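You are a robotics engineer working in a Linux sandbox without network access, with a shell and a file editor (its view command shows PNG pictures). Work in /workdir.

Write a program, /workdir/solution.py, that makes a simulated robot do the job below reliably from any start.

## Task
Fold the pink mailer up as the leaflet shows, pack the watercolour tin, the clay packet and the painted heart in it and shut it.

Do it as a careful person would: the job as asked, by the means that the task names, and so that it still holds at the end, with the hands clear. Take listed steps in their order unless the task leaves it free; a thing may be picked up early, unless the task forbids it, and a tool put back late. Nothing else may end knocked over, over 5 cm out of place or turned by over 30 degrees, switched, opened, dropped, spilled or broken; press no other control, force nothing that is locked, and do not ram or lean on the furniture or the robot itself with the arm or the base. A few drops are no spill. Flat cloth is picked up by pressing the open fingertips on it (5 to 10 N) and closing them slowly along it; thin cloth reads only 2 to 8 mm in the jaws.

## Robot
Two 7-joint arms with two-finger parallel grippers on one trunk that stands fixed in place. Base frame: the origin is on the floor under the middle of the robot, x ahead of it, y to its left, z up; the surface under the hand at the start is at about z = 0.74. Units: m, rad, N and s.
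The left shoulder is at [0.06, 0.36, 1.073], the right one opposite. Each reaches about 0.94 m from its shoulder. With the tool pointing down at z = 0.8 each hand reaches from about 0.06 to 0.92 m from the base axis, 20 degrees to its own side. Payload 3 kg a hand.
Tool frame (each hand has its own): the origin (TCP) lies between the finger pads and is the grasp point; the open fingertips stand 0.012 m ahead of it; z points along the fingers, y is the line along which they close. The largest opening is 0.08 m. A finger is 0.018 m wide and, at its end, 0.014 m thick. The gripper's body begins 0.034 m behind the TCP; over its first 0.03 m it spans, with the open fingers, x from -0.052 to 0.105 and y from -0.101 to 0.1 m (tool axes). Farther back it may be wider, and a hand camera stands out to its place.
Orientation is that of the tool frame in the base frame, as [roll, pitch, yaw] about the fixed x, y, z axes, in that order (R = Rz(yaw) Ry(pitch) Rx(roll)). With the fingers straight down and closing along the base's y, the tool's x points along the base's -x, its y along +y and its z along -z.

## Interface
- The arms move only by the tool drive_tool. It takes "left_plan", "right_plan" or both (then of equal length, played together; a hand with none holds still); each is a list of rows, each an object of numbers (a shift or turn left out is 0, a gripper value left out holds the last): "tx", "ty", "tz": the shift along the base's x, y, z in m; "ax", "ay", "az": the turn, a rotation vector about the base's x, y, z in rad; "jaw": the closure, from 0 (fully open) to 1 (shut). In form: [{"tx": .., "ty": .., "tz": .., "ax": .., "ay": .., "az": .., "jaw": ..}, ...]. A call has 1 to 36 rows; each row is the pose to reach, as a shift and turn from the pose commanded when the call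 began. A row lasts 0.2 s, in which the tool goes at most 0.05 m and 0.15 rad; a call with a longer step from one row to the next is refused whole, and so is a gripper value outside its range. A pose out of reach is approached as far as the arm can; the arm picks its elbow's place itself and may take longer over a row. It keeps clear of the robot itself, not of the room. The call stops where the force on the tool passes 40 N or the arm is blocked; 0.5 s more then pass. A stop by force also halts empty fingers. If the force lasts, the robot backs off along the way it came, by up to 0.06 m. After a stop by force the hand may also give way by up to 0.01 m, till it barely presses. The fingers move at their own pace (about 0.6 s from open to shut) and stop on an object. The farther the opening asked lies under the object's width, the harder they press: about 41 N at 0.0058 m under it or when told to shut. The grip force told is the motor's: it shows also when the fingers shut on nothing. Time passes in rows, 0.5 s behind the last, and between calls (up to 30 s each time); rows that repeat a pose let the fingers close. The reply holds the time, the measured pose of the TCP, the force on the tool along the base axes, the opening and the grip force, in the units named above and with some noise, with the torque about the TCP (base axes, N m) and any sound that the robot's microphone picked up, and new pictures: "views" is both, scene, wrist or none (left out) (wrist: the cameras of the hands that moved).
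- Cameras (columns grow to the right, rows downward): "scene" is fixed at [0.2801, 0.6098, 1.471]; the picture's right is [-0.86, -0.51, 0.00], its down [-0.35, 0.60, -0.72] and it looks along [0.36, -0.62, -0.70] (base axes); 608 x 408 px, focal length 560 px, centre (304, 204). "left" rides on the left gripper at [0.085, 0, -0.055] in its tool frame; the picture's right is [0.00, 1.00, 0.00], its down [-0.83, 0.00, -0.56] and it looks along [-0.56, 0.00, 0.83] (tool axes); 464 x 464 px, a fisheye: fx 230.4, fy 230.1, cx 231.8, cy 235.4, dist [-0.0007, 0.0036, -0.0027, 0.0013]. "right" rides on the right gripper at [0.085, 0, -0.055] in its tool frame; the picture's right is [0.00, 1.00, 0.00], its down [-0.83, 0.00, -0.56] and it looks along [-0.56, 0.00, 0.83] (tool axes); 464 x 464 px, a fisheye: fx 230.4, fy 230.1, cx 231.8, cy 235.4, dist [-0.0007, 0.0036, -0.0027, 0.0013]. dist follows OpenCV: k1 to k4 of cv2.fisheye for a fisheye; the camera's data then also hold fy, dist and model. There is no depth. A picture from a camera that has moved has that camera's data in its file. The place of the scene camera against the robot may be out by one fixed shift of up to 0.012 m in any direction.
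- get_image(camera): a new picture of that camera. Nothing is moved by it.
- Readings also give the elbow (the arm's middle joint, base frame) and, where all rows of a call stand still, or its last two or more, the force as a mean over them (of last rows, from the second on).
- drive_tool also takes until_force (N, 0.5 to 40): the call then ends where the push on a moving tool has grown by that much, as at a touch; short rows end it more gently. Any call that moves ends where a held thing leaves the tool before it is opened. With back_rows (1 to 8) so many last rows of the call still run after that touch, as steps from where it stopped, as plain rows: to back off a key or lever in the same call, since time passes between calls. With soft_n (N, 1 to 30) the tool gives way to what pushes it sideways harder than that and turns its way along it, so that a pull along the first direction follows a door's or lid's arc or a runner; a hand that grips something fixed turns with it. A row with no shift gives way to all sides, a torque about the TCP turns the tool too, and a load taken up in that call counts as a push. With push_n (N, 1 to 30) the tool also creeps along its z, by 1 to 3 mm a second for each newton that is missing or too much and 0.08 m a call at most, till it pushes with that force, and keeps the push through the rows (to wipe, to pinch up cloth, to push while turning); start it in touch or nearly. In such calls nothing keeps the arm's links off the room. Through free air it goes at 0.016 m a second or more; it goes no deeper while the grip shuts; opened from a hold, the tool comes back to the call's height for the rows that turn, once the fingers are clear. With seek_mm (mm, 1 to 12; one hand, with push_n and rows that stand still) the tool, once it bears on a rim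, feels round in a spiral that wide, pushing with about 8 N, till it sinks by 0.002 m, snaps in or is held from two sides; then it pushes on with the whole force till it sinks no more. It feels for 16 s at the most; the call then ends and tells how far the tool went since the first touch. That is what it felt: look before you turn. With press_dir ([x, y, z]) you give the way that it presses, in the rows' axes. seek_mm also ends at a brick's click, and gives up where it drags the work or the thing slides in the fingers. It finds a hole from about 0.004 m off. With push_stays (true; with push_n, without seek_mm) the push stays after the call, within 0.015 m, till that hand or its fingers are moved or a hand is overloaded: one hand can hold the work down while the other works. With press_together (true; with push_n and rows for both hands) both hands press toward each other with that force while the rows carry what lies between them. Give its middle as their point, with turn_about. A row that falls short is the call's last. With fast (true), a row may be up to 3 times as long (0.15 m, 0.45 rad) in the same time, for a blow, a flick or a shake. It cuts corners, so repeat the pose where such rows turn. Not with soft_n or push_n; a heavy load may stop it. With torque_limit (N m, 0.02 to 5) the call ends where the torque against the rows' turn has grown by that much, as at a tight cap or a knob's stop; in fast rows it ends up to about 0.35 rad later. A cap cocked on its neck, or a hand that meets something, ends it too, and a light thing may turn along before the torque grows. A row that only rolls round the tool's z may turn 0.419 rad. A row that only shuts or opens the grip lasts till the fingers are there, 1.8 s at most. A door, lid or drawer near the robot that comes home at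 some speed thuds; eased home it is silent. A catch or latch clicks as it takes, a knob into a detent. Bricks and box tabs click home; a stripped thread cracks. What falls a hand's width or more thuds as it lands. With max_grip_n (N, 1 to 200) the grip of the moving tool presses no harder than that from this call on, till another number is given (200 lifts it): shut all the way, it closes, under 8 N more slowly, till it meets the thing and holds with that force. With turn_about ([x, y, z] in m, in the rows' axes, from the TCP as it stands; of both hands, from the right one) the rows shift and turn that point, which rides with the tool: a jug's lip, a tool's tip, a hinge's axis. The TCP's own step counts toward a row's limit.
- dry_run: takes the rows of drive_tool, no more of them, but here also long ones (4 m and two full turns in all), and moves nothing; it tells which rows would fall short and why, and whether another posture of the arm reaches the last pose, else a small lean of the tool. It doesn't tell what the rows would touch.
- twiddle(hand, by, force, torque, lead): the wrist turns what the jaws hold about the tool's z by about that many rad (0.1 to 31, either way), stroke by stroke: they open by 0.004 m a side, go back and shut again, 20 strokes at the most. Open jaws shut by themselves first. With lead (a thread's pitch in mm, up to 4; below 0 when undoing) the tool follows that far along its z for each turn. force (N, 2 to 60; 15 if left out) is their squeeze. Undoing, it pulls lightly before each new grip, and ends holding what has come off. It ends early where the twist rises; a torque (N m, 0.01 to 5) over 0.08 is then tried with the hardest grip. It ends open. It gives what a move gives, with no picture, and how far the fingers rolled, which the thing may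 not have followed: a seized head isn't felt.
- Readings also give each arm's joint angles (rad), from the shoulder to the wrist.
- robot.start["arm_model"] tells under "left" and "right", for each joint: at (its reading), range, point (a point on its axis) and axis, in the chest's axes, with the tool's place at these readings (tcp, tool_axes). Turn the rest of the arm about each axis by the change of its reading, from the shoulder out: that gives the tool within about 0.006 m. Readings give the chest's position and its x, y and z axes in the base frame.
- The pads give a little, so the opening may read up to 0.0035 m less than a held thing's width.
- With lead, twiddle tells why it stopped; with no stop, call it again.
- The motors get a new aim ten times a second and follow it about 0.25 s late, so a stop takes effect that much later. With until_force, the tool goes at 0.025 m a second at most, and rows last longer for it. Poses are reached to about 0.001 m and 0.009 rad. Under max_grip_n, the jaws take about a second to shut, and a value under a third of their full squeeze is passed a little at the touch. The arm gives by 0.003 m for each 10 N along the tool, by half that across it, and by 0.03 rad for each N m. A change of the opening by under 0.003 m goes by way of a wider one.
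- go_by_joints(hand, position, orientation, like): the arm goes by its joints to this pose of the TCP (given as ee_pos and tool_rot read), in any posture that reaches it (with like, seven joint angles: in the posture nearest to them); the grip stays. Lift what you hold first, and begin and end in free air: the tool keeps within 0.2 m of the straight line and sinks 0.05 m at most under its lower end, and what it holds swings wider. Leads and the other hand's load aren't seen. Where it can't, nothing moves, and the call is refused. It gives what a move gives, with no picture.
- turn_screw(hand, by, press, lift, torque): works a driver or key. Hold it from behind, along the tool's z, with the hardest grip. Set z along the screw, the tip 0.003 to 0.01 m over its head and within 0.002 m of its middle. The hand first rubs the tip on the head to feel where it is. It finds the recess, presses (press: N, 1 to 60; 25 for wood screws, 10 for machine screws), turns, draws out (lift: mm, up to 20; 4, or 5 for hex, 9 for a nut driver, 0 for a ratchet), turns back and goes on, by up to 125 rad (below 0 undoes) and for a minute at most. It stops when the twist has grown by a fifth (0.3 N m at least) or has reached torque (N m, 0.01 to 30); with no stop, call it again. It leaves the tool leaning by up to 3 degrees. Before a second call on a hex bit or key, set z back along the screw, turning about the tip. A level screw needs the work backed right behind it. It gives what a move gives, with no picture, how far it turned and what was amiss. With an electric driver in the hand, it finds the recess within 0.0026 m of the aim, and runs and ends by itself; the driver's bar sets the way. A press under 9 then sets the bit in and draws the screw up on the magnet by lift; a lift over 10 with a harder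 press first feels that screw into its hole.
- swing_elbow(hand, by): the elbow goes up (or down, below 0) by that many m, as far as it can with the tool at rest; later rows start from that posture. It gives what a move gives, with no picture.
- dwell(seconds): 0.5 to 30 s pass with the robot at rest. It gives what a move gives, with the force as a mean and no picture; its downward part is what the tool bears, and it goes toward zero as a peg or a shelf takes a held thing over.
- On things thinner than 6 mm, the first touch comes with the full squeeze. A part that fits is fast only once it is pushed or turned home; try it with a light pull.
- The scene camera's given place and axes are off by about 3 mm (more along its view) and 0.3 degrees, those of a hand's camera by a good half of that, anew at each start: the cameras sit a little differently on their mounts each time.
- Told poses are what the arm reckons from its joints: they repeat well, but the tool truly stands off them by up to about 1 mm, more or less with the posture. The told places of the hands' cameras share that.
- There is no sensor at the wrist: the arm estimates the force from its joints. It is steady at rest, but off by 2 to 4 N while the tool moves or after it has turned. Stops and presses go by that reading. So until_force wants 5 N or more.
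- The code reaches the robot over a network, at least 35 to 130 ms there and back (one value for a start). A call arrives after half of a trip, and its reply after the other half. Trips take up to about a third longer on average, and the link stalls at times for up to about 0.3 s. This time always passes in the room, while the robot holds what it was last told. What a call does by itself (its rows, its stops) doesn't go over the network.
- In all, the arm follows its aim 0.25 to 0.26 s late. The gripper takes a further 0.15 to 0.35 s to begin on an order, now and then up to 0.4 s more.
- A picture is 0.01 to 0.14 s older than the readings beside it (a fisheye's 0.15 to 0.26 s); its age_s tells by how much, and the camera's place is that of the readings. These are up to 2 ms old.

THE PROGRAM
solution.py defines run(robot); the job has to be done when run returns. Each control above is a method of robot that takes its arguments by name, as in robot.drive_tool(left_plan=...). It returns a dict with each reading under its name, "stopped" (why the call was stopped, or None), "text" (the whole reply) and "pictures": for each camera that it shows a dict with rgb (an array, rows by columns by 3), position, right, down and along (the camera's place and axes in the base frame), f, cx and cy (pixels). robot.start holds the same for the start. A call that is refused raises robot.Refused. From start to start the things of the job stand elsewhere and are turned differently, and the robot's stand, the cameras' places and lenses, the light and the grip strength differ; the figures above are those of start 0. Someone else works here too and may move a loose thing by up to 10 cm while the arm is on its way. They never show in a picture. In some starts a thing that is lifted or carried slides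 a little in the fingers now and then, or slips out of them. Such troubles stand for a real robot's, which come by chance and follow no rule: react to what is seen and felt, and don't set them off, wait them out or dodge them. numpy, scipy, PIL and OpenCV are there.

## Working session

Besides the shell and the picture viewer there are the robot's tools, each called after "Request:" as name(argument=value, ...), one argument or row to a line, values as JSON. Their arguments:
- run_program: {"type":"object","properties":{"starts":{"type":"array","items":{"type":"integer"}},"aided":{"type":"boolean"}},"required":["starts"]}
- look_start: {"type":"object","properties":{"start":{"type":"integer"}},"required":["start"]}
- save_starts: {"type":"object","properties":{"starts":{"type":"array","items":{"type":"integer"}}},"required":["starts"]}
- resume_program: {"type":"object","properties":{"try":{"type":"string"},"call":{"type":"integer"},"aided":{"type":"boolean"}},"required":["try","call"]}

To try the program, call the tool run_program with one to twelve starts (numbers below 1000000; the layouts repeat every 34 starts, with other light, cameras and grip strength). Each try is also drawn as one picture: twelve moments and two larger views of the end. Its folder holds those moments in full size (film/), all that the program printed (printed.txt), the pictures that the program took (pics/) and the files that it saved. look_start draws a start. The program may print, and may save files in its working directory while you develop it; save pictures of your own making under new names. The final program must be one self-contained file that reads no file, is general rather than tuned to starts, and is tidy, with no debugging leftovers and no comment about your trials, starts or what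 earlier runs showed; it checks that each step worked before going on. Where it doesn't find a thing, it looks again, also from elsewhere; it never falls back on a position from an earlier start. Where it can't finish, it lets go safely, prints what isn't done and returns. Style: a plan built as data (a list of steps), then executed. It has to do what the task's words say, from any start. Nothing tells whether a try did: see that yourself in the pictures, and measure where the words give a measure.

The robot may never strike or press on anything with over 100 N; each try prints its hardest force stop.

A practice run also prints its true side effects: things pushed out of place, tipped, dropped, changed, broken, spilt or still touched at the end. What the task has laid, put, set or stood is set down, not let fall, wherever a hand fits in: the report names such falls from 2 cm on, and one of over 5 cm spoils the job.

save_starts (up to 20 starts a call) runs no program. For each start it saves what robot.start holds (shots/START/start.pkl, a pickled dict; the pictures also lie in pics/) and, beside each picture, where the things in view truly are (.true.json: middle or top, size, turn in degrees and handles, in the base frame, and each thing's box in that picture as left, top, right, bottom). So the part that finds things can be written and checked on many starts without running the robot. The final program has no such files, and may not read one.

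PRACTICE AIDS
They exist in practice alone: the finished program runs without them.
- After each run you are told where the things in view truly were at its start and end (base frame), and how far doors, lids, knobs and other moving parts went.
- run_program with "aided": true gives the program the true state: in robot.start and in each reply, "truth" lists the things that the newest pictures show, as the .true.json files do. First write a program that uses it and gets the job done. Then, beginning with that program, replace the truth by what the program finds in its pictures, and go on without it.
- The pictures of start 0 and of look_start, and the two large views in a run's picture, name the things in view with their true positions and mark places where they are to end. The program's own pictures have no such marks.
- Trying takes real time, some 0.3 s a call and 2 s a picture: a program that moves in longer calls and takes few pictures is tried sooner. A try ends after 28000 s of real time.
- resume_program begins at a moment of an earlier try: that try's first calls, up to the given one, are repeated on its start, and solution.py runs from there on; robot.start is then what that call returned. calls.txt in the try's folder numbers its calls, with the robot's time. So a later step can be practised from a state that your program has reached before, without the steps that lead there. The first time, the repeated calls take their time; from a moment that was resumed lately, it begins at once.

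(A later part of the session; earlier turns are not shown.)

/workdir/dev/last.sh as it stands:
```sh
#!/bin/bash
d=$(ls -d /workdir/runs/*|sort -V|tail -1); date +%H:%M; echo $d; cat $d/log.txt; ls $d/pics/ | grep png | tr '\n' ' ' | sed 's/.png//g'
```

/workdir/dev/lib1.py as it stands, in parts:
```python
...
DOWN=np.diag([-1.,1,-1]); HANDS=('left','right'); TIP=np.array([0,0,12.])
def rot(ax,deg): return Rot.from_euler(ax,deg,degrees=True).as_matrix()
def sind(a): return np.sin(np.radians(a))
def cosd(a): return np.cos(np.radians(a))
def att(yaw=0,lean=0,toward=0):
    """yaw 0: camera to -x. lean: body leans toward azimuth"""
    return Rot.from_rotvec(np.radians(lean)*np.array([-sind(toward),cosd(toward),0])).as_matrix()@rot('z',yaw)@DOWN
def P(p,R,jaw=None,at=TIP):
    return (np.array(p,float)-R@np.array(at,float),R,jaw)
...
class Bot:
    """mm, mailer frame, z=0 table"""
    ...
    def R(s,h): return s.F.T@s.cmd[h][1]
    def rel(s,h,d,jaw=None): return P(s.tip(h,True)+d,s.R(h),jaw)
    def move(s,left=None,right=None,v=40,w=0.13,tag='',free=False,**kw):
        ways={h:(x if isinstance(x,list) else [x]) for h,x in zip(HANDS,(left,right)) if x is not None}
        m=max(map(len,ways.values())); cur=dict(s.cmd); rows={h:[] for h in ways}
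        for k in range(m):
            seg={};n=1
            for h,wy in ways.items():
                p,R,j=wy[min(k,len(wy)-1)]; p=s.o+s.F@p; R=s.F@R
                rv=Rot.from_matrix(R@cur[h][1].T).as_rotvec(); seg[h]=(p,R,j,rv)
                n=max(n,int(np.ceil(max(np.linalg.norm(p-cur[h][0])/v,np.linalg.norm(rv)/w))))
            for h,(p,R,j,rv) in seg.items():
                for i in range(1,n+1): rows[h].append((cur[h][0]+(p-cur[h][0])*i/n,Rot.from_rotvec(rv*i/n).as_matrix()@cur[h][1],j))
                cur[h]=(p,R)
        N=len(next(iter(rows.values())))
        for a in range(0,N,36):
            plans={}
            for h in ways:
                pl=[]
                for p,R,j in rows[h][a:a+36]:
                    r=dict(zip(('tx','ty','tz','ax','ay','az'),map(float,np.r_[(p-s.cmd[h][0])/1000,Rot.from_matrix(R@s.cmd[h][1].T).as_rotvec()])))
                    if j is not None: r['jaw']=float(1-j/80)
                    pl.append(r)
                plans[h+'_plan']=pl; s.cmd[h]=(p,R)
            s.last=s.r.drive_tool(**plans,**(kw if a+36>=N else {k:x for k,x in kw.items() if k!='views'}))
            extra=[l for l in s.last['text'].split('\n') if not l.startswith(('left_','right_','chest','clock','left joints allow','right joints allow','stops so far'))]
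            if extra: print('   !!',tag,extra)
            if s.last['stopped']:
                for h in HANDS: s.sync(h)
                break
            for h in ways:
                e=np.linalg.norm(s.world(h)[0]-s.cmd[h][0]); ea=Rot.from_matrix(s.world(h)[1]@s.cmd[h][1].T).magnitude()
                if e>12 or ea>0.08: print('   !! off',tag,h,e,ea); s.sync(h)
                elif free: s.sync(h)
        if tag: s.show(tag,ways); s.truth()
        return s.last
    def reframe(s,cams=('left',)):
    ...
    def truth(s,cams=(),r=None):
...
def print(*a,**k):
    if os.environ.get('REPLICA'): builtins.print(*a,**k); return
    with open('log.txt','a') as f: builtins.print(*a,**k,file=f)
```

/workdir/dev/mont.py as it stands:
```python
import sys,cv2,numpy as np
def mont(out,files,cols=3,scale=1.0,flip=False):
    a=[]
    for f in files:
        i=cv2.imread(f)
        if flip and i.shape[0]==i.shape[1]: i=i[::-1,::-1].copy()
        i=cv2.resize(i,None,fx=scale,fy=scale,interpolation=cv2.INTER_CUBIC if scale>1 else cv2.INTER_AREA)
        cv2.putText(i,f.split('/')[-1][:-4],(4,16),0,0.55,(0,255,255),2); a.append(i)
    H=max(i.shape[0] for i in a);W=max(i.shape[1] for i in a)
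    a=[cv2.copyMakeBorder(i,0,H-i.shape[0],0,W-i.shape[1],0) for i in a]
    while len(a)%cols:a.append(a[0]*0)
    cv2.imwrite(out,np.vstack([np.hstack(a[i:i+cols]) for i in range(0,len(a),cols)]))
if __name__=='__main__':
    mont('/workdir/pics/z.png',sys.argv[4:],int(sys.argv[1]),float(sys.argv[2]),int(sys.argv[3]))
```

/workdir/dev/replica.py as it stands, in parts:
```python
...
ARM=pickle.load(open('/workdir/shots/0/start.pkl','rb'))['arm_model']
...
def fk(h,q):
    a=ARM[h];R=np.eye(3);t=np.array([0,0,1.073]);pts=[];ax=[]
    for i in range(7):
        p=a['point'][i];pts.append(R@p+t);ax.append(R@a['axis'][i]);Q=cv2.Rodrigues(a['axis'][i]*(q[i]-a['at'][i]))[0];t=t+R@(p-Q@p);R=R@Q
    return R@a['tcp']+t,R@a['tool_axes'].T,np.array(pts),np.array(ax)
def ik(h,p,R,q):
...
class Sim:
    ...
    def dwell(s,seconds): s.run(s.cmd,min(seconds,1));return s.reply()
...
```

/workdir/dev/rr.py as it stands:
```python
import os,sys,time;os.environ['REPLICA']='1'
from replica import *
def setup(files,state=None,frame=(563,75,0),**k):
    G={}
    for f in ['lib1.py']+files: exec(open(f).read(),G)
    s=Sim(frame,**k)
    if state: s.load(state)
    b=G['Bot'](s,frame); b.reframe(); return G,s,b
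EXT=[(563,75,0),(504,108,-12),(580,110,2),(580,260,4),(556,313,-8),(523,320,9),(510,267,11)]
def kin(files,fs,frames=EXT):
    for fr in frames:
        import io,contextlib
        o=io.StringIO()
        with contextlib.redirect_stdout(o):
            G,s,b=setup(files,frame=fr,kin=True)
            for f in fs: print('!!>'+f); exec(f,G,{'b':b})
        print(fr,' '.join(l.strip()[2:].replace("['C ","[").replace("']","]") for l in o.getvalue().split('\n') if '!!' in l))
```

View /workdir/pics/z.png

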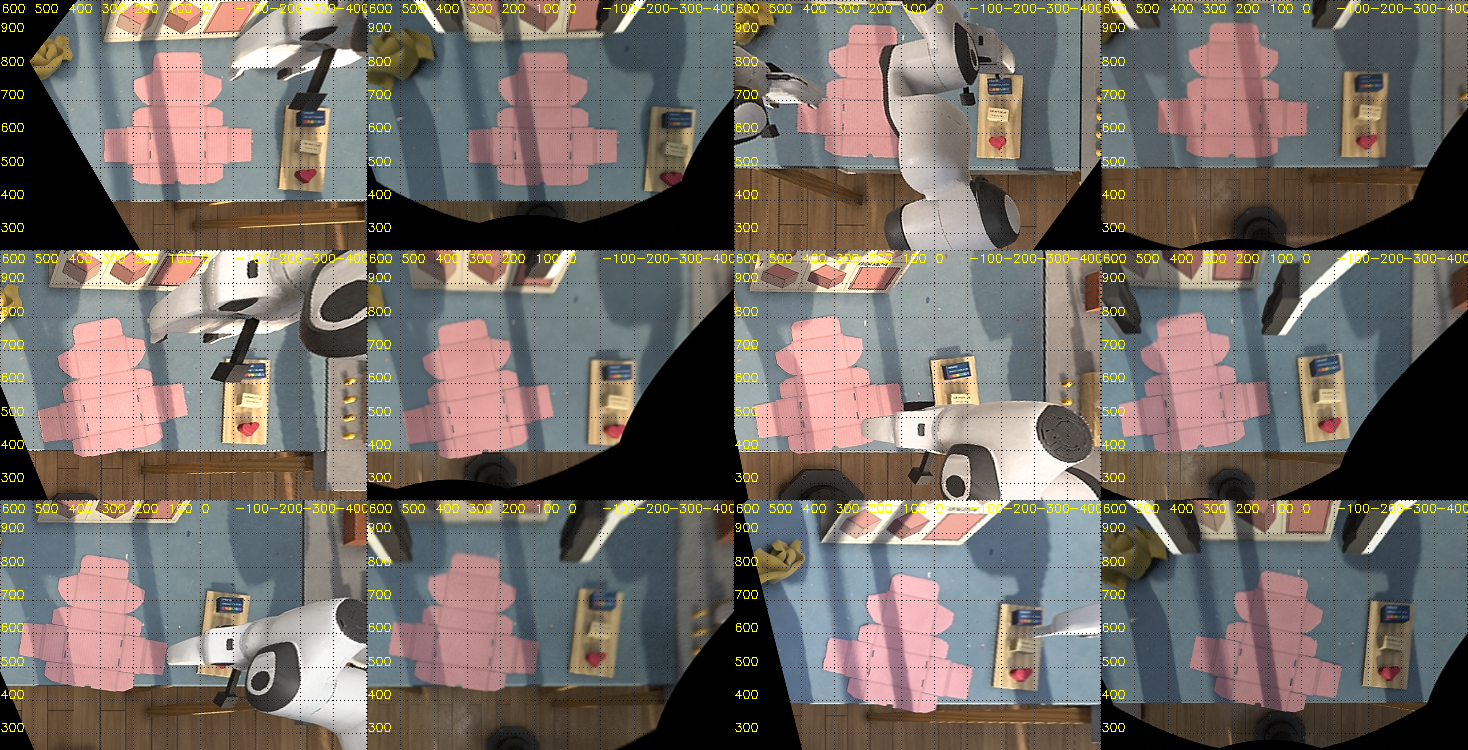

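```bash
cd /workdir/dev; cat > st2.py <<'E'
BACKF=[-8.7,0,12]; CAMF=[8.7,0,12]; SG={'left':1,'right':-1}
def F(b,h): return b.F.T@b.last[h+'_force']
def hold(b,h,x,y,R,top=70,z0=6.5,N=18,low=14):
    b.move(**{h:[P([x,y,top],R,80),P([x,y,low],R,80)]},free=True); f0=F(b,h)
    b.move(**{h:P([x,y,z0-4],R)},v=4)
    for k in range(2):
        f=F(b,h)-f0; b.move(**{h:b.rel(h,[f[0]/4,f[1]/4,-np.clip(N-f[2],-9,9)/2.6])},v=3,tag=f'hold{f.round()}')
def unhold(b,h,z=70):
    b.move(**{h:b.rel(h,[0,0,14])},v=5); b.move(**{h:b.rel(h,[0,0,z])},free=True)
def shift(b,xt):
    o=b.F.T@(np.array([xt,b.o[1],740])-b.o); Q=b.F.T
    def both(f): return {h:f(s) for h,s in SG.items()}
    b.move(**both(lambda s:[P([58,s*188,90],DOWN,0,CAMF),P([58,s*188,8],DOWN,0,CAMF)]),free=True)
    b.move(**both(lambda s:P([58,s*188,-1],DOWN,0,CAMF)),v=3,tag='touch'); z={s:b.tip(h)[2]+.5 for h,s in SG.items()}
    b.move(**both(lambda s:[P([58,s*188,z[s]],DOWN,0,CAMF),P([50,s*188,z[s]],DOWN,0,CAMF),P(o+Q@[50,s*188,z[s]],Q@DOWN,0,CAMF)]),v=6,tag='shift')
    b.move(**{h:[b.rel(h,[6,0,3]),b.rel(h,[6,0,120])] for h in SG},free=True); b.reframe()
def scoop(px,r,a,Y,l,d):
    """face of the finger, d above its tip, at the lower corner of an edge r from the hinge at px"""
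    return P([px-r*cosd(a)-1.5*sind(a),Y,1.5+r*sind(a)-1.5*cosd(a)],att(0,l,180),0,[-8.7,0,12-d])
def crease_back(b,A=58):
    Y=-50
    b.move(right=[P([-150,Y-30,90],att(0,30,180),0),scoop(54,195,0,Y,40,18)],free=True)
    hold(b,'left',88,72,att(0,0,90),z0=3,N=10)
    b.move(right=scoop(54,172,0,Y,40,18),v=8)
    def arc(a): return scoop(54,171.5,a,Y,40-.3*a,18)
    b.move(right=[arc(a) for a in range(4,31,4)],v=12,tag='b28')
    b.move(right=[arc(a) for a in range(30,A+1,4)],v=12,tag='bA'); b.truth(['scene'])
    b.move(right=[arc(a) for a in range(A-6,-1,-6)]+[scoop(54,180,0,Y,40,18)],v=20,tag='b0')
    b.move(left=b.rel('left',[0,0,14]),v=5); b.move(left=[b.rel('left',[0,20,90]),P([0,185,100],att(-90,15,90),80)],free=True,tag='free'); b.truth(['left'])
def fold_front(b,T=(10,20,30),Y=-30):
    hold(b,'left',0,178,att(-90,15,90),low=45); b.reframe(['right'])
    def arc(a): return scoop(-54,63.5,a,Y,np.interp(a,[0,70],[40,12]),18)
    def tip(a,r=50): return scoop(-54,r,a,Y,12,0)
    b.move(right=[scoop(-54,72,0,Y,40,18),arc(0)],v=8)
    b.move(right=[arc(a) for a in range(5,36,5)],v=8,tag='f35')
    b.move(right=[arc(a) for a in range(40,76,5)]+[tip(80,47),tip(90)],v=8,tag='f90')
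    for t in T:
        b.move(right=[tip(a) for a in range(95,131,5)],v=8,tag='f130'); b.truth(['left'])
        b.last=b.r.dwell(seconds=t)
        b.move(right=[tip(a) for a in range(120,79,-10)]+[scoop(-54,58,55,Y,25,0)],v=15,tag='f rel'); b.truth(['left'])
    b.move(right=P([-130,-80,130],att(0,10,180)),free=True); unhold(b,'left')
def fold_back(b,T=30):
    hold(b,'right',0,-178,att(90,15,-90),top=100); b.reframe(['right'])
    def arc(a,y=55,r=195): return P([54+r*cosd(a)+1.5*sind(a),y,1.5+r*sind(a)-1.5*cosd(a)],att(90,np.interp(a,[10,40],[48,58]),90),0,[8.7,14*min(1,a/5),-8])
    b.move(left=[P([150,200,130],att(0,25,90),0),P([235,150,100],att(90,48,90),0),arc(8,105)],free=True)
    b.move(left=arc(8,72),v=8,tag='under')
    for a0,a1 in((15,60),(65,100),(105,135)):
        b.move(left=[arc(a,72) for a in range(a0,a1+1,5)],v=20,tag=f'bw{a1}')
    b.truth(['scene','right']); b.last=b.r.dwell(seconds=T)
    b.move(left=[arc(a,72) for a in range(125,64,-10)]+[arc(65,190),P([0,220,200],att(0,10,90),0)],v=40,tag='bw rel'); b.truth(['scene','right'])
E
python - <<'E'
from rr import *
G={};exec(open('lib1.py').read(),G);print(G['att'](90,48,90).round(2))
FR=[(496,75,0),(496,200,0),(496,320,0),(520,313,0),(568,107,0),(568,275,0)]
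kin(['st2.py'],['crease_back(b)','fold_front(b,(1,))','fold_back(b)'],FR)
kin(['st2.py'],['shift(b,b.o[0]-60)'],[(643,204,-1),(638,253,4),(613,275,0),(523,320,9),(556,313,-8)])
E
```

```text
[[-0.  -1.  -0. ]
 [-0.7  0.  -0.7]
 [ 0.7 -0.  -0.7]]
(496, 75, 0) >crease_back(b)   [IK right 66, lim7 right 0, LOW -35]   [LOW -35]   [LOW -35]  hold[0. 0. 0.] [LOW -35]  hold[0. 0. 0.] [LOW -35]   [lim7 right 1, LOW -35]  b28 [lim7 right 3, LOW -28]  bA [ARM 19]  b0 [lim7 right 0, LOW -35]   [LOW -35]  free [LOW -35] >fold_front(b,(1,))   [LOW -35]   [LOW -35]  hold[0. 0. 0.] [LOW -35]  hold[0. 0. 0.] [LOW -35]   [lim7 right 0, LOW -35]  f35 [lim7 right 2, LOW -25, lim2 right 7]  f rel [lim7 right 4] >fold_back(b)
(496, 200, 0) >crease_back(b)   [lim7 right 0, IK right 47, LOW -35]   [LOW -35]   [LOW -35]  hold[0. 0. 0.] [LOW -35]  hold[0. 0. 0.] [LOW -35]   [lim7 right 2, LOW -35]  b28 [LOW -28]  bA [ARM 0]  b0 [ARM 16, LOW -35, lim7 right 0]   [LOW -35]  free [LOW -35] >fold_front(b,(1,))   [LOW -35]   [LOW -35]  hold[0. 0. 0.] [LOW -35]  hold[0. 0. 0.] [LOW -35]   [lim7 right 3, LOW -35]  f35 [LOW -25] >fold_back(b)
(496, 320, 0) >crease_back(b)   [lim7 right 0, IK right 11, LOW -35]   [LOW -35]   [LOW -35]  hold[0. 0. 0.] [LOW -35]  hold[0. 0. 0.] [LOW -35]   [lim7 right 0, LOW -35]  b28 [lim7 right 5, LOW -28]  bA [ARM -7]  b0 [ARM 12, LOW -35, lim7 right 2]   [LOW -35]  free [LOW -35] >fold_front(b,(1,))   [LOW -35]   [LOW -35]  hold[0. 0. 0.] [LOW -35]  hold[0. 0. 0.] [LOW -35]   [lim7 right 4, LOW -35]  f35 [LOW -25] >fold_back(b)
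(520, 313, 0) >crease_back(b)   [lim7 right 0, IK right 12, LOW -35]   [LOW -35]   [LOW -35]  hold[0. 0. 0.] [LOW -35]  hold[0. 0. 0.] [LOW -35]   [IK right 1, lim7 right 0, LOW -35]  b28 [lim7 right 5, LOW -28]  bA [ARM -7]  b0 [ARM 11, LOW -35, lim7 right 2]   [LOW -35]  free [LOW -35] >fold_front(b,(1,))   [LOW -35]   [LOW -35]  hold[0. 0. 0.] [LOW -35]  hold[0. 0. 0.] [LOW -35]   [lim7 right 4, LOW -35]  f35 [LOW -25] >fold_back(b)
(568, 107, 0) >crease_back(b)   [IK right 81, lim7 right 0, LOW -35]   [LOW -35]   [LOW -35]  hold[0. 0. 0.] [LOW -35]  hold[0. 0. 0.] [LOW -35]   [lim7 right 0, LOW -35]  b28 [lim7 right 4, LOW -28]  bA [ARM 10]  b0 [ARM 25, lim7 right 0, LOW -35]   [LOW -35]  free [LOW -35] >fold_front(b,(1,))   [LOW -35]   [LOW -35]  hold[0. 0. 0.] [LOW -35]  hold[0. 0. 0.] [LOW -35]   [lim7 right 0, LOW -35]  f35 [lim7 right 5, LOW -25] >fold_back(b)
(568, 275, 0) >crease_back(b)   [lim7 right 0, IK right 16, LOW -35]   [LOW -35]   [LOW -35]  hold[0. 0. 0.] [LOW -35]  hold[0. 0. 0.] [LOW -35]   [IK right 2, lim7 right 0, LOW -35]  b28 [lim7 right 5, LOW -28]  bA [ARM -6]  b0 [ARM 11, LOW -35, lim7 right 2]   [LOW -35]  free [LOW -35] >fold_front(b,(1,))   [LOW -35]   [LOW -35]  hold[0. 0. 0.] [LOW -35]  hold[0. 0. 0.] [LOW -35]   [lim7 right 3, LOW -35]  f35 [LOW -25] >fold_back(b)   [IK left 2, lim4 left -20]  under [lim4 left -20]
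(643, 204, -1) >shift(b,b.o[0]-60)
(638, 253, 4) >shift(b,b.o[0]-60)
(613, 275, 0) >shift(b,b.o[0]-60)
(523, 320, 9) >shift(b,b.o[0]-60)
(556, 313, -8) >shift(b,b.o[0]-60)
```

```bash
cd /workdir/dev; python - <<'E'
s=open('st2.py').read()
s=s.replace("att(0,l,180),0,[-8.7,0,12-d])","rot('z',YW)@rot('y',-l)@rot('x',MM)@DOWN,0,[-8.7,-12,12-d])").replace("P([-150,Y-30,90],att(0,30,180),0)","P([-150,Y-30,80],att(YW,25,215),0)")
s=s.replace("def F(b,h)","YW=10;MM=15\ndef F(b,h)").replace("88,72,att(0,0,90)","88,72,att(-90,15,90)")
open('st2.py','w').write(s)
from rr import *
print(ARM['right']['range'].T, ARM['left']['range'].T)
FR=[(496,75,0),(496,320,0),(568,107,0),(568,275,0)]
G={};exec(open('lib1.py').read(),G);rot=G['rot'];np.set_printoptions(precision=2)
for yw,l,m in((0,40,0),(0,40,15),(10,40,15),(10,35,20),(15,35,10),(0,30,20)):
  for x,y,_ in FR[::3]+FR[1:2]:
    q=ARM['right']['at'].copy();p0=fk('right',q)[0];R=rot('z',yw)@rot('y',-l)@rot('x',m);rv=Rot.from_matrix(R).as_rotvec()
    for t in np.linspace(0,1,20): q,e=ik('right',p0+(np.array([x-120,y-50,740])/1000-p0)*t,Rot.from_rotvec(rv*t).as_matrix()@G['DOWN'],q)
    print(yw,l,m,x,y,q,round(e,3))
E
```

```text
[[-2.86234 -1.72788 -2.86234  0.10472 -2.86234 -0.57596 -3.64774]
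 [ 2.86234  1.72788  2.86234  3.03687  2.86234  3.12414  2.07694]] [[-2.86234 -1.72788 -2.86234  0.10472 -2.86234 -0.57596 -3.64774]
 [ 2.86234  1.72788  2.86234  3.03687  2.86234  3.12414  2.07694]]
0 40 0 496 75 [-0.41  1.61  1.2   2.43 -2.5   1.71  2.08] 0.0
0 40 0 568 275 [ 1.14  0.92 -0.11  1.62 -1.18  0.57  2.08] 0.011
0 40 0 496 320 [ 1.35  0.96 -0.19  1.58 -0.98  0.61  2.08] 0.001
0 40 15 496 75 [-1.22 -1.08  2.32  2.53 -0.05 -0.58  1.53] 0.02
0 40 15 568 275 [ 0.08  1.48  1.14  1.76 -2.37  1.16  2.08] 0.0
0 40 15 496 320 [ 0.19  1.62  1.24  1.75 -2.44  1.34  2.08] 0.001
10 40 15 496 75 [ 1.54  0.89 -0.48  2.54  0.16 -0.58  0.92] 0.085
10 40 15 568 275 [ 1.63  1.18 -0.83  1.77 -0.74 -0.3   1.96] 0.0
10 40 15 496 320 [ 0.23  1.41  1.08  1.75 -2.34  1.06  2.08] 0.0
10 35 20 496 75 [ 1.86  0.83 -0.76  2.28  2.86  0.4  -1.69] 0.002
10 35 20 568 275 [ 1.38  1.02 -0.44  1.86 -0.17 -0.33  1.15] 0.0
10 35 20 496 320 [ 1.64  1.09 -0.67  1.79 -0.61 -0.26  1.81] 0.0
15 35 10 496 75 [-0.42  1.21  1.06  2.42 -2.47  0.99  2.08] 0.0
15 35 10 568 275 [ 1.3   0.98 -0.46  1.67 -1.24 -0.05  2.08] 0.0
15 35 10 496 320 [ 1.38  0.95 -0.38  1.68 -1.18  0.08  2.08] 0.0
0 30 20 496 75 [ 1.13  0.75 -0.12  2.52  0.26 -0.58  0.72] 0.05
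0 30 20 568 275 [ 1.39  1.   -0.5   1.8  -0.55 -0.18  1.69] 0.0
0 30 20 496 320 [ 1.49  0.99 -0.51  1.74 -0.85 -0.06  2.07] 0.0
```

```bash
cd /workdir/dev; python - <<'E'
s=open('st2.py').read()
s=s.replace("rot('z',YW)@rot('y',-l)@rot('x',MM)@DOWN,0,[-8.7,-12,12-d])","att(180,l,180),0,[8.7,0,12-d])").replace("P([-150,Y-30,80],att(YW,25,215),0)","P([-60,Y-100,120],att(90),0),P([-140,Y-20,80],att(170,15,180),0)")
s=s.replace("YW=10;MM=15\n","").replace("P([-130,-80,130],att(0,10,180))","P([-120,-80,130],att(170,10,180))")
open('st2.py','w').write(s)
s=open('rr.py').read()
s=s.replace("""        print(fr,' '.join(""","""        import re
        o=io.StringIO('\\n'.join(l for l in re.sub(r'LOW -\\d\\d,? ?','',o.getvalue()).split('\\n') if "['C ']" not in l))
        print(fr,' '.join(""")
open('rr.py','w').write(s)
from rr import *
FR=[(496,75,0),(496,200,0),(496,320,0),(520,313,0),(568,107,0),(568,275,0)]
kin(['st2.py'],['crease_back(b);print("!!",b.r.q["right"])','fold_front(b,(1,))','fold_back(b)'],FR)
E
```

```text
(496, 75, 0) >crease_back(b);print("!!",b.r.q["right"])  b28 [LOW -3]  [ 1.1  0.6 -0.1  2.3 -1.8  0.6 -0.4] >fold_front(b,(1,))  f35 [LOW -2] >fold_back(b)
(496, 200, 0) >crease_back(b);print("!!",b.r.q["right"])  b28 [LOW -3]  bA [ARM 16]  [ 1.1  0.7 -0.   2.  -1.5  0.6 -0.7] >fold_front(b,(1,))  f35 [LOW -2] >fold_back(b)
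(496, 320, 0) >crease_back(b);print("!!",b.r.q["right"])   [ARM -25, ]  b28 [LOW -3]  bA [ARM 15]  [ 1.2  1.   0.   1.6 -1.2  0.7 -1. ] >fold_front(b,(1,))  f35 [LOW -2] >fold_back(b)
(520, 313, 0) >crease_back(b);print("!!",b.r.q["right"])   [ARM -30, ]  b28 [LOW -3]  bA [ARM 16]  [ 1.2  1.   0.   1.6 -1.2  0.7 -1. ] >fold_front(b,(1,))  f35 [LOW -2] >fold_back(b)
(568, 107, 0) >crease_back(b);print("!!",b.r.q["right"])  b28 [LOW -3]  [ 1.   0.7 -0.2  2.1 -1.7  0.4 -0.5] >fold_front(b,(1,))  f35 [LOW -2] >fold_back(b)
(568, 275, 0) >crease_back(b);print("!!",b.r.q["right"])   [ARM -13, ]  b28 [LOW -3]  bA [ARM 16]  [ 1.1  0.9 -0.   1.6 -1.3  0.6 -1. ] >fold_front(b,(1,))  f35 [LOW -2] >fold_back(b)   [IK left 2, lim4 left -20]  under [lim4 left -20]
```

```bash
cd /workdir/dev; python - <<'E'
s=open('st2.py').read()
a="    hold(b,'left',88,72,att(-90,15,90),z0=3,N=10)\n"
s=s.replace(a,"").replace("    Y=-50\n","    Y=-50\n"+a.replace("z0=3,",""))
open('st2.py','w').write(s)
E
cat lib1.py st2.py - > ../solution.py <<'E'
def run(robot):
    b=Bot(robot); b.reframe(()); shift(b,493); crease_back(b); fold_front(b,(10,30)); fold_back(b)
E
```

```text
(no output)
```

Request:
run_program(
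  starts=[0],
  aided=true,
)

```text
start 0: the program ran to its end; ended at 163 s after 55 calls; force stops 1, the hardest at 40 N; side effects: gift box right side is still touched; picture: runs/016_start0/film.png
truly, at the start (base frame, m): pink mailer middle [0.563, 0.075, 0.741], turned -90.0 degrees; watercolour tin middle [0.635, -0.308, 0.754], turned -91.0 degrees; pink mailer inside top [0.567, 0.075, 0.743], turned -90.0 degrees; clay packet middle [0.55, -0.301, 0.754], turned -100.0 degrees; painted heart middle [0.465, -0.294, 0.754], turned -85.0 degrees; pink mailer back wall middle [0.649, 0.075, 0.741], turned to -0.0 degrees (shut 90.0, open 0.0); pink mailer left outer wall middle [0.563, 0.195, 0.741], turned to -0.0 degrees (shut 90.0, open 0.0); pink mailer left back ear middle [0.647, 0.184, 0.741], turned to 0.0 degrees (shut 90.0, open 0.0); pink mailer left wall top middle [0.563, 0.23, 0.741], turned to 0.0 degrees (shut 90.0, open 0.0); pink mailer front wall middle [0.478, 0.075, 0.741], turned to 0.0 degrees (shut 90.0, open 0.0); pink mailer left front ear middle [0.479, 0.184, 0.741], turned to -0.0 degrees (shut 90.0, open 0.0); gift board middle [0.55, -0.301, 0.743], turned -95.0 degrees; pink mailer lid middle [0.732, 0.075, 0.741], turned to -0.0 degrees (shut 90.0, open 0.0); pink mailer left lid wing middle [0.733, 0.175, 0.741], turned to 0.0 degrees (shut 90.0, open 0.0); pink mailer left inner wall middle [0.563, 0.264, 0.741], turned to 0.0 degrees (shut 90.0, open 0.0); pink mailer right back ear middle [0.647, -0.034, 0.741], turned to 0.0 degrees (shut 90.0, open 0.0)
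truly, at the end (base frame, m): pink mailer middle [0.489, 0.045, 0.741], turned -45.0 degrees; watercolour tin middle [0.635, -0.308, 0.754], turned -91.0 degrees; pink mailer inside top [0.491, 0.048, 0.743], turned -45.0 degrees; clay packet middle [0.55, -0.301, 0.754], turned -100.0 degrees; painted heart middle [0.465, -0.294, 0.754], turned -85.0 degrees; pink mailer right front ear middle [0.508, -0.09, 0.751], turned to 1.2 degrees (shut 90.0, open 0.0); pink mailer right outer wall middle [0.574, -0.039, 0.741], turned to -0.0 degrees (shut 90.0, open 0.0); pink mailer right wall top middle [0.599, -0.064, 0.742], turned to 1.2 degrees (shut 90.0, open 0.0); pink mailer right inner wall middle [0.623, -0.088, 0.743], turned to 1.2 degrees (shut 90.0, open 0.0); pink mailer front wall middle [0.43, -0.014, 0.75], turned to 16.7 degrees (shut 90.0, open 0.0); pink mailer left lid wing middle [0.513, 0.212, 0.819], turned to 1.1 degrees (shut 90.0, open 0.0); pink mailer right back ear middle [0.622, 0.025, 0.757], turned to -0.0 degrees (shut 90.0, open 0.0); gift board middle [0.55, -0.301, 0.743], turned -95.0 degrees; pink mailer tuck flap middle [0.616, 0.173, 0.885], turned to 0.3 degrees (shut 90.0, open 0.0); pink mailer back wall middle [0.546, 0.103, 0.758], turned to 31.3 degrees (shut 90.0, open 0.0); pink mailer left front ear middle [0.353, 0.063, 0.751], turned to 0.9 degrees (shut 90.0, open 0.0)
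truly, parts that move: pink mailer back wall turns from 90 (shut) to 0 (open) degrees: -0 at the start, -0 to 65.4 on the way, 31.3 at the end; pink mailer left outer wall turns from 90 (shut) to 0 (open) degrees: -0 at the start, -0 to 9.5 on the way, 1 at the end; pink mailer left back ear turns from 90 (shut) to 0 (open) degrees: 0 at the start, 0 to 8.9 on the way, 1.2 at the end; pink mailer left wall top turns from 90 (shut) to 0 (open) degrees: 0 at the start, -0.5 to 2.3 on the way, -0.1 at the end; pink mailer front wall turns from 90 (shut) to 0 (open) degrees: 0 at the start, 0 to 35.9 on the way, 16.7 at the end; pink mailer left front ear turns from 90 (shut) to 0 (open) degrees: -0 at the start, -0 to 1.4 on the way, 0.9 at the end; pink mailer lid turns from 90 (shut) to 0 (open) degrees: -0 at the start, -1.1 to 48.7 on the way, 48.7 at the end; pink mailer left lid wing turns from 90 (shut) to 0 (open) degrees: 0 at the start, 0 to 7.3 on the way, 1.1 at the end
```

```bash
/workdir/dev/last.sh
```

```text
22:21
/workdir/runs/016_start0
     frame [563.  75.] 0.0
touch t=4.5 | l e[-0.3  0.1  1.4] F[-3  0  5] g0.0 | r e[-0.2 -0.6  1.9] F[-3 -2  6] g0.0
shift t=8.2 | l e[-0.8 -0.   0.2] F[ 0 -1  0] g0.0 | r e[ 0.5 -1.1 -0.5] F[1 0 3] g0.0
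     T [-70   0   0   0   0] 
     T [-70   0   0   0   0] 
     frame [492.7  74.7] 0.0
hold[-1.  2.  6.] t=15.8 | l e[ 0.8 -0.4  4.3] F[-4  0 12] g79.8
hold[-1.  0. 10.] t=16.7 | l e[ 1.2 -0.5  4.2] F[-4  0 12] g79.8
b28 t=27.1 | r e[-1.4 -0.4 -0.9] F[ 0 -5 -4] g0.0
     T [ 8  0 28  4 17] BW=14 FW=13 LO=10 LBE=9 LW=7
   !! bA ['right hand out of reach, approached as far as the arm can: row 8 (row 8: the arm would meet the other arm; short by 0.01 m and 0.017 rad)']
bA t=29.4 | r e[-8.4 -0.9 -6.4] F[-3 -3 -6] g0.0
     T [18 -1 38  4 39] BW=39 FW=31 LO=4 LBE=3 LW=2
     T [18 -1 38  4 39] 
b0 t=32.3 | r e[-8.5 -0.4 -5.8] F[ 3 -4  0] g0.0
     T [ 4 -3  2  3  3] BW=3 FW=13 LO=1
free t=35.6 | l e[0. 0. 0.] F[-4 -1  0] g80.0
     T [ 3 -2  8  3  8] LBE=1
     T [ 3 -2  8  3  8] 
hold[-0.  0.  8.] t=40.8 | l e[0.5 0.2 6.3] F[-8  0 17] g79.8
     T [ 2 -2  0  3  0] BW=8
hold[-4.  0. 18.] t=41.7 | l e[1.5 0.2 6.3] F[-5 -2 16] g79.8
     T [ 2 -2  0  3  0] 
     T [ 2 -2  0  3  0] 
     frame [495.4  72.6] 2.9
f35 t=45.4 | r e[-9.1 -0.  -5.9] F[-1 -4 -2] g0.0
     T [2 0 3 1 2] FW=16
   !! off f90 right 12.564824228694263 0.01671837118984732
f90 t=48.3 | r e[0. 0. 0.] F[-4 -7 -1] g0.0
     T [37 10 20 10 10] BW=10 FW=29 LO=6 LT=2 LI=2 LFE=1
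f130 t=50.9 | r e[0.6 0.7 0.2] F[-3 -8  0] g0.0
     T [72 23 10 20  6] FW=36 LO=5 LT=1 LI=0 LBE=3
     T [72 23 10 20  6] 
   !! f rel ['stopped in row 4 (left hand): the force on the tool passed its limit at 40 N (the readings are from after the stop); the commanded pose is now the measured one']
f rel t=63.1 | r e[0. 0. 0.] F[ 2 -2  0] g0.0
     T [71 23  0 20  0] FW=17 LO=0 LT=-0 LBE=1
     T [71 23  0 20  0] 
f130 t=65.9 | r e[-0.3 -0.6 -0.4] F[ 1 -3 -1] g0.0
     T [71 23  0 20  0] 
     T [71 23  0 20  0] 
f rel t=98.9 | r e[ 0.2 -0.4 -0.2] F[ 3 -4  0] g0.0
     T [71 23 -1 20  0] 
     T [71 23  0 20  0] 
hold[ 1. -1.  2.] t=108.9 | r e[0.1 0.4 3.9] F[-1 -3 10] g80.0
     T [72 23  0 20  0] 
hold[-2. -2. 10.] t=109.8 | r e[0.6 0.9 6.8] F[-1 -2 17] g80.0
     T [72 23  0 20  0] 
     T [72 23  0 20  0] 
     frame [565.9  98.9] 23.5
under t=118.7 | l e[-0.3 -0.3 -0. ] F[ 2 -1 -1] g0.0
bw60 t=121.5 | l e[-0.  -0.5 -0.4] F[ 2  0 -3] g0.0
     T [-43 -11  28   3  22] BW=16
bw100 t=123.8 | l e[0.3 1.5 0.5] F[3 2 0] g0.0
     T [-89 -19  27  21  20] BW=36 RO=6 RFE=6 LID=10
bw135 t=125.9 | l e[ 0.1 -0.1  0.3] F[ 2 -1  2] g0.0
     T [-104  -20    1   27    1] BW=65 FW=13 RO=-2 RT=2 RI=1 RFE=1 LID=48 LW=4
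     T [-104  -20    2   27    1] 
bw rel t=162.4 | l e[ 0.1 -0.2 -0.3] F[0 0 0] g0.0
     T [-92 -19   0  22   0] BW=31 FW=17 RO=-0 LW=1
     T [-92 -19   0  22   0] 
000_left 000_right 000_scene 006_left 018_scene 023_left 029_right 035_left 039_left 041_left 045_left 055_right 063_scene 064_right 068_scene 069_right 
```

```bash
cd /workdir/runs/016_start0; ls film; python ../../dev/mont.py 2 1 0 pics/018_scene.png film/01* film/02* film/03*
```

```text
00_0s.png
01_14s.png
02_23s.png
03_30s.png
04_41s.png
05_48s.png
06_97s.png
07_103s.png
08_117s.png
09_126s.png
10_157s.png
11_163s.png
```

View /workdir/pics/z.png

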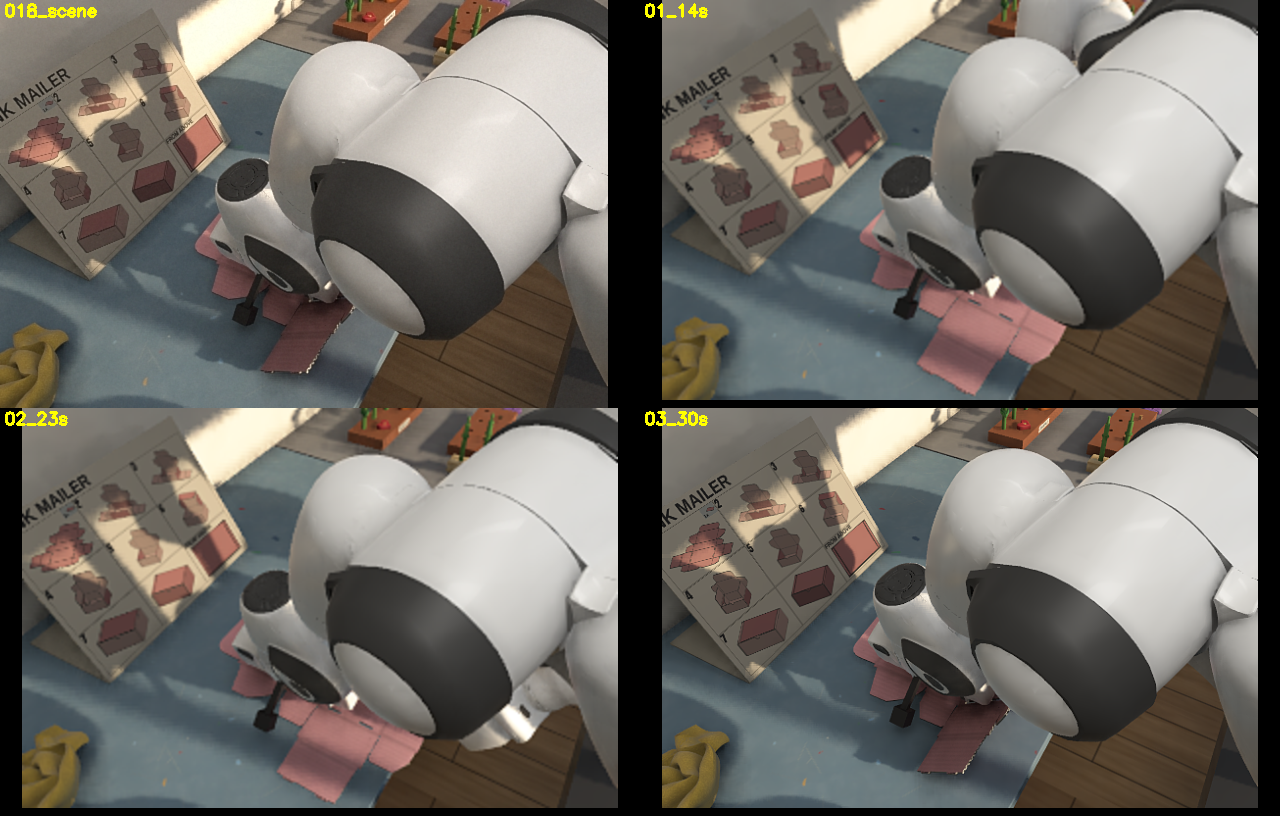

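```bash
cd /workdir/dev
python - <<'E'
s=open('lib1.py').read()
s=s.replace("if e>12 or ea>0.08:","if e>14 or ea>0.08 or h+' hand out of reach' in s.last['text']:")
s=s.replace("            if extra: print('   !!',tag,extra)\n","            if extra: print('   !!',tag,extra)\n            if not os.environ.get('REPLICA'):\n                with open('q.txt','a') as f: f.write(json.dumps([tag,s.last['clock']]+[list(map(float,s.last[h+'_joint angles'])) for h in HANDS])+'\\n')\n")
open('lib1.py','w').write(s)
s=open('st2.py').read()
s=s.replace("88,72,att(-90,15,90)","100,25,att(180,12,0)").replace("    Y=-50\n","    Y=-65\n    b.move(left=P([90,120,110],att(90),80))\n")
s=s.replace("P([0,185,100],att(-90,15,90),80)","P([35,20,100],att(180,10,0),80)").replace("0,178,att(-90,15,90),low=45","35,20,att(180,10,0),low=25").replace("Y=-30)","Y=-65)")
s=s.replace("[40,12])","[40,25])").replace("Y,12,0)","Y,25,0)").replace("40-.3*a","40-.1*a")
s=s[:s.index("def fold_back")]+'''def fold_back(b,T=30):
    def pt(x,z,l=0,y=30): return P([x,y,z],att(0,l,180),0,CAMF)
    def arc(a,r=203): return pt(54+r*cosd(a)+1.5*sind(a),1.5+r*sind(a)-1.5*cosd(a))
    def edge(a,c=5): return pt(54+(226-c)*cosd(a)+1.5*sind(a)+2,226*sind(a)-25,np.interp(a,[20,60],[6,0]))
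    b.move(left=P([120,100,200],att(90),0),right=P([-30,-178,120],att(90,15,-90),80))
    b.move(left=pt(290,170,6),free=True)
    hold(b,'right',0,-178,att(90,15,-90),top=100); b.reframe(['left']); a0=b.old.get('BW',22)
    b.move(left=edge(a0,-8),tag='behind')
    for a,a1 in((a0,45),(50,90)): b.move(left=[edge(a) for a in np.arange(a,a1+1,5)],v=20,tag=f'bw{a1}')
    b.move(left=[arc(a) for a in range(95,136,5)],v=20,tag='bw135')
    b.truth(['right']); b.last=b.r.dwell(seconds=T)
    b.move(left=[arc(a) for a in range(130,89,-10)]+[edge(80),edge(70),pt(130,260),pt(0,260,0,200)],v=40,tag='bw rel'); b.truth(['scene','right'])
'''
open('st2.py','w').write(s)
from rr import *
FR=[(496,75,0),(496,200,0),(496,320,0),(568,107,0),(568,275,0)]
kin(['st2.py'],['crease_back(b)','fold_front(b,(1,))','b.old["BW"]=22;b.reframe=lambda *a:0;b.truth=b.reframe;fold_back(b)'],FR)
E
```

```text
(496, 75, 0) >crease_back(b)   [lim7 left 0, IK left 238]   [IK left 239, lim7 left 0]  hold[0. 0. 0.] [IK left 239, lim7 left 0]  hold[0. 0. 0.] [IK left 239, lim7 left 0]   [ARM -101, ]   [ARM -38, ]  b28 [ARM -79, LOW -4]  bA [ARM -103]  b0 [ARM -101, ]   [IK left 239, lim7 left 0, ARM -39, ]  free [IK left 233, lim7 left 0, ARM -51, ] >fold_front(b,(1,))   [IK left 230, lim7 left 0, ARM -46, ]   [IK left 231, lim7 left 0, ARM -37, ]  hold[0. 0. 0.] [IK left 231, lim7 left 0, ARM -37, ]  hold[0. 0. 0.] [IK left 231, lim7 left 0, ARM -38, ]   [ARM -39, ]  f35 [ARM -56, LOW -3]  f90 [ARM -100]  f130 [ARM -97, HAND 7]  f rel [ARM -108]   [ARM -94]   [IK left 231, lim7 left 0, ARM -79]   [IK left 230, lim7 left 0, ARM -80] >b.old["BW"]=22;b.reframe=lambda *a:0;b.truth=b.reframe;fold_back(b)   [IK left 190, lim7 left 0, ARM -67]  bw135 [ARM 21]  bw rel [ARM 22]
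(496, 200, 0) >crease_back(b)   [lim7 left 0, IK left 165]   [IK left 166, lim7 left 0]  hold[0. 0. 0.] [IK left 166, lim7 left 0]  hold[0. 0. 0.] [IK left 166, lim7 left 0]   [ARM -112, ]   [ARM -70, ]  b28 [ARM -92, LOW -4]  bA [ARM -112]  b0 [ARM -110, ]   [IK left 166, lim7 left 0, ARM -67, ]  free [IK left 160, lim7 left 0, ARM -82, ] >fold_front(b,(1,))   [IK left 153, lim7 left 0, ARM -73, ]   [IK left 153, lim7 left 0, ARM -74, ]  hold[0. 0. 0.] [IK left 153, lim7 left 0, ARM -73, ]  hold[0. 0. 0.] [IK left 153, lim7 left 0, ARM -73, ]   [ARM -73, ]  f35 [ARM -74, LOW -3]  f90 [ARM -86]  f130 [ARM -83, HAND 7]  f rel [ARM -93]   [ARM -106]   [IK left 153, lim7 left 0, ARM -81]   [IK left 152, lim7 left 0, ARM -85] >b.old["BW"]=22;b.reframe=lambda *a:0;b.truth=b.reframe;fold_back(b)   [IK left 112, lim7 left 0, ARM -112]   [ARM -13]
(496, 320, 0) >crease_back(b)   [lim7 left 0, IK left 99]   [IK left 100, lim7 left 0]  hold[0. 0. 0.] [IK left 101, lim7 left 0]  hold[0. 0. 0.] [IK left 101, lim7 left 0]   [ARM -121, ]   [ARM -127, ]  b28 [ARM -125, LOW -4]  bA [ARM -105]  b0 [ARM -127, ]   [IK left 101, lim7 left 0, ARM -125, ]  free [IK left 94, lim7 left 0, ARM -127, lim2 left 0] >fold_front(b,(1,))   [IK left 80, lim7 left 0, ARM -90, ]   [IK left 81, lim7 left 0, ARM -101, ]  hold[0. 0. 0.] [IK left 81, lim7 left 0, ARM -103, ]  hold[0. 0. 0.] [IK left 81, lim7 left 0, ARM -104, ]   [ARM -104, ]  f35 [ARM -95, LOW -3]  f90 [ARM -78]  f130 [ARM -92, HAND 7]  f rel [ARM -92]   [ARM -88]   [IK left 81, lim7 left 0, ARM -68]   [IK left 79, lim7 left 0, ARM -66] >b.old["BW"]=22;b.reframe=lambda *a:0;b.truth=b.reframe;fold_back(b)   [IK left 39, lim7 left 0, ARM -111]   [ARM -30]   [ARM 7]
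(568, 107, 0) >crease_back(b)   [lim7 left 0, IK left 241]   [IK left 242, lim7 left 0]  hold[0. 0. 0.] [IK left 242, lim7 left 0]  hold[0. 0. 0.] [IK left 242, lim7 left 0]   [ARM -95, ]   [ARM -36, ]  b28 [ARM -89, LOW -4]  bA [ARM -102]  b0 [ARM -104, ]   [IK left 242, lim7 left 0, ARM -34, ]  free [IK left 236, lim7 left 0, ARM -57, ] >fold_front(b,(1,))   [IK left 222, lim7 left 0, ARM -51, ]   [IK left 222, lim7 left 0, ARM -42, ]  hold[0. 0. 0.] [IK left 223, lim7 left 0, ARM -41, ]  hold[0. 0. 0.] [IK left 223, lim7 left 0, ARM -43, ]   [ARM -43, ]  f35 [ARM -63, LOW -3]  f90 [ARM -107]  f130 [ARM -103, HAND 7]  f rel [ARM -107]   [ARM -99]   [IK left 222, lim7 left 0, ARM -83]   [IK left 221, lim7 left 0, ARM -87] >b.old["BW"]=22;b.reframe=lambda *a:0;b.truth=b.reframe;fold_back(b)   [IK left 181, lim7 left 0, ARM -74]   [lim4 left -32, IK left 42]  behind [IK left 3, lim4 left -19]
(568, 275, 0) >crease_back(b)   [lim7 left 0, IK left 150]   [IK left 151, lim7 left 0]  hold[0. 0. 0.] [IK left 151, lim7 left 0]  hold[0. 0. 0.] [IK left 152, lim7 left 0]   [ARM -107, ]   [ARM -70, ]  b28 [ARM -78, LOW -4]  bA [ARM -88]  b0 [ARM -87, ]   [IK left 151, lim7 left 0, ARM -71, ]  free [IK left 145, lim7 left 0, ARM -88, ] >fold_front(b,(1,))   [IK left 125, lim7 left 0, ARM -86, ]   [IK left 126, lim7 left 0, ARM -84, ]  hold[0. 0. 0.] [IK left 127, lim7 left 0, ARM -81, ]  hold[0. 0. 0.] [IK left 127, lim7 left 0, ARM -81, ]   [ARM -85, ]  f35 [ARM -84, LOW -3]  f90 [ARM -101]  f130 [ARM -98, HAND 7]  f rel [ARM -104]   [ARM -97]   [IK left 127, lim7 left 0, ARM -73]   [IK left 124, lim7 left 0, ARM -76] >b.old["BW"]=22;b.reframe=lambda *a:0;b.truth=b.reframe;fold_back(b)   [IK left 84, lim7 left 0, ARM -109]   [ARM -2]
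```

```bash
cd /workdir/dev; python - <<'E'
s=open('lib1.py').read()
s=s.replace("SHORT={","""def split(h,R):
    z=-R[:,2]; n=np.hypot(z[0],z[1])+1e-12; t=np.array([-z[1],z[0],0])/n*np.arctan2(n,z[2]); Q=Rot.from_rotvec(-t).as_matrix()@R@DOWN
    c=-np.pi/3 if h=='left' else np.pi/3
    return np.r_[t[:2],(np.arctan2(Q[1,0],Q[0,0])-c+np.pi)%(2*np.pi)-np.pi+c]
def join(u): return Rot.from_rotvec([u[0],u[1],0]).as_matrix()@rot('z',np.degrees(u[2]))@DOWN
SHORT={""",1)
s=s.replace("rv=Rot.from_matrix(R@cur[h][1].T).as_rotvec();","rv=split(h,R)-split(h,cur[h][1]);").replace("Rot.from_rotvec(rv*i/n).as_matrix()@cur[h][1],j)","join(split(h,cur[h][1])+rv*i/n),j)")
open('lib1.py','w').write(s)
s=open('rr.py').read()
s=s[:s.index("def kin")]+'''def kin(files,fs,frames=EXT):
    import io,contextlib,re
    for fr in frames:
        out=[]
        with contextlib.redirect_stdout(io.StringIO()): G,s,b=setup(files,frame=fr,kin=True)
        b.reframe=b.truth=lambda *a:0; b.old={}
        for f in fs:
            o=io.StringIO();W={}
            with contextlib.redirect_stdout(o): exec(f,G,{'b':b})
            for i,l in enumerate(o.getvalue().split('\\n')):
                m=re.match(r" *!! (.*) \\['C (.*)'\\]",l)
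                for x in(m.group(2).split(', ') if m else []):
                    k,v=x.rsplit(' ',1);v=float(v)*(-1 if 'IK' in k else 1)
                    if v<W.get(k,(99,))[0]: W[k]=(v,m.group(1)[:8] or i)
            out.append(f.split('(')[0]+':'+','.join(f'{k}={v:.0f}@{t}' for k,(v,t) in W.items()))
        print(fr,' | '.join(out))
'''
open('rr.py','w').write(s)
s=open('st2.py').read()
s=s.replace("    b.move(left=P([90,120,110],att(90),80))\n","").replace("P([120,100,200],att(90),0)","P([120,100,200],att(-90),0)").replace("pt(290,170,6)","pt(280,135,10)")
open('st2.py','w').write(s)
from rr import *
FR=[(496,75,0),(496,200,0),(496,320,0),(568,107,0),(568,275,0)]
kin(['st2.py'],['crease_back(b)','fold_front(b,(1,))','fold_back(b)'],FR)
E
```

```text
(496, 75, 0) crease_back:LOW=-10@2 | fold_front:LOW=-10@0,HAND=7@f130 | fold_back:ARM=22@bw135
(496, 200, 0) crease_back:LOW=-10@2 | fold_front:LOW=-10@0,HAND=7@f130 | fold_back:
(496, 320, 0) crease_back:LOW=-10@2 | fold_front:LOW=-10@0,ARM=23@f130,HAND=7@f130 | fold_back:
(568, 107, 0) crease_back:LOW=-10@2 | fold_front:LOW=-10@0,HAND=7@f130 | fold_back:lim4 left=3@behind
(568, 275, 0) crease_back:LOW=-10@2 | fold_front:LOW=-10@0,HAND=7@f130 | fold_back:
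```

```bash
cd /workdir/dev; cat lib1.py st2.py - > ../solution.py <<'E'
def run(robot):
    b=Bot(robot); b.reframe(()); shift(b,493); crease_back(b,62); fold_front(b,(10,30)); fold_back(b)
E
```

```text
(no output)
```

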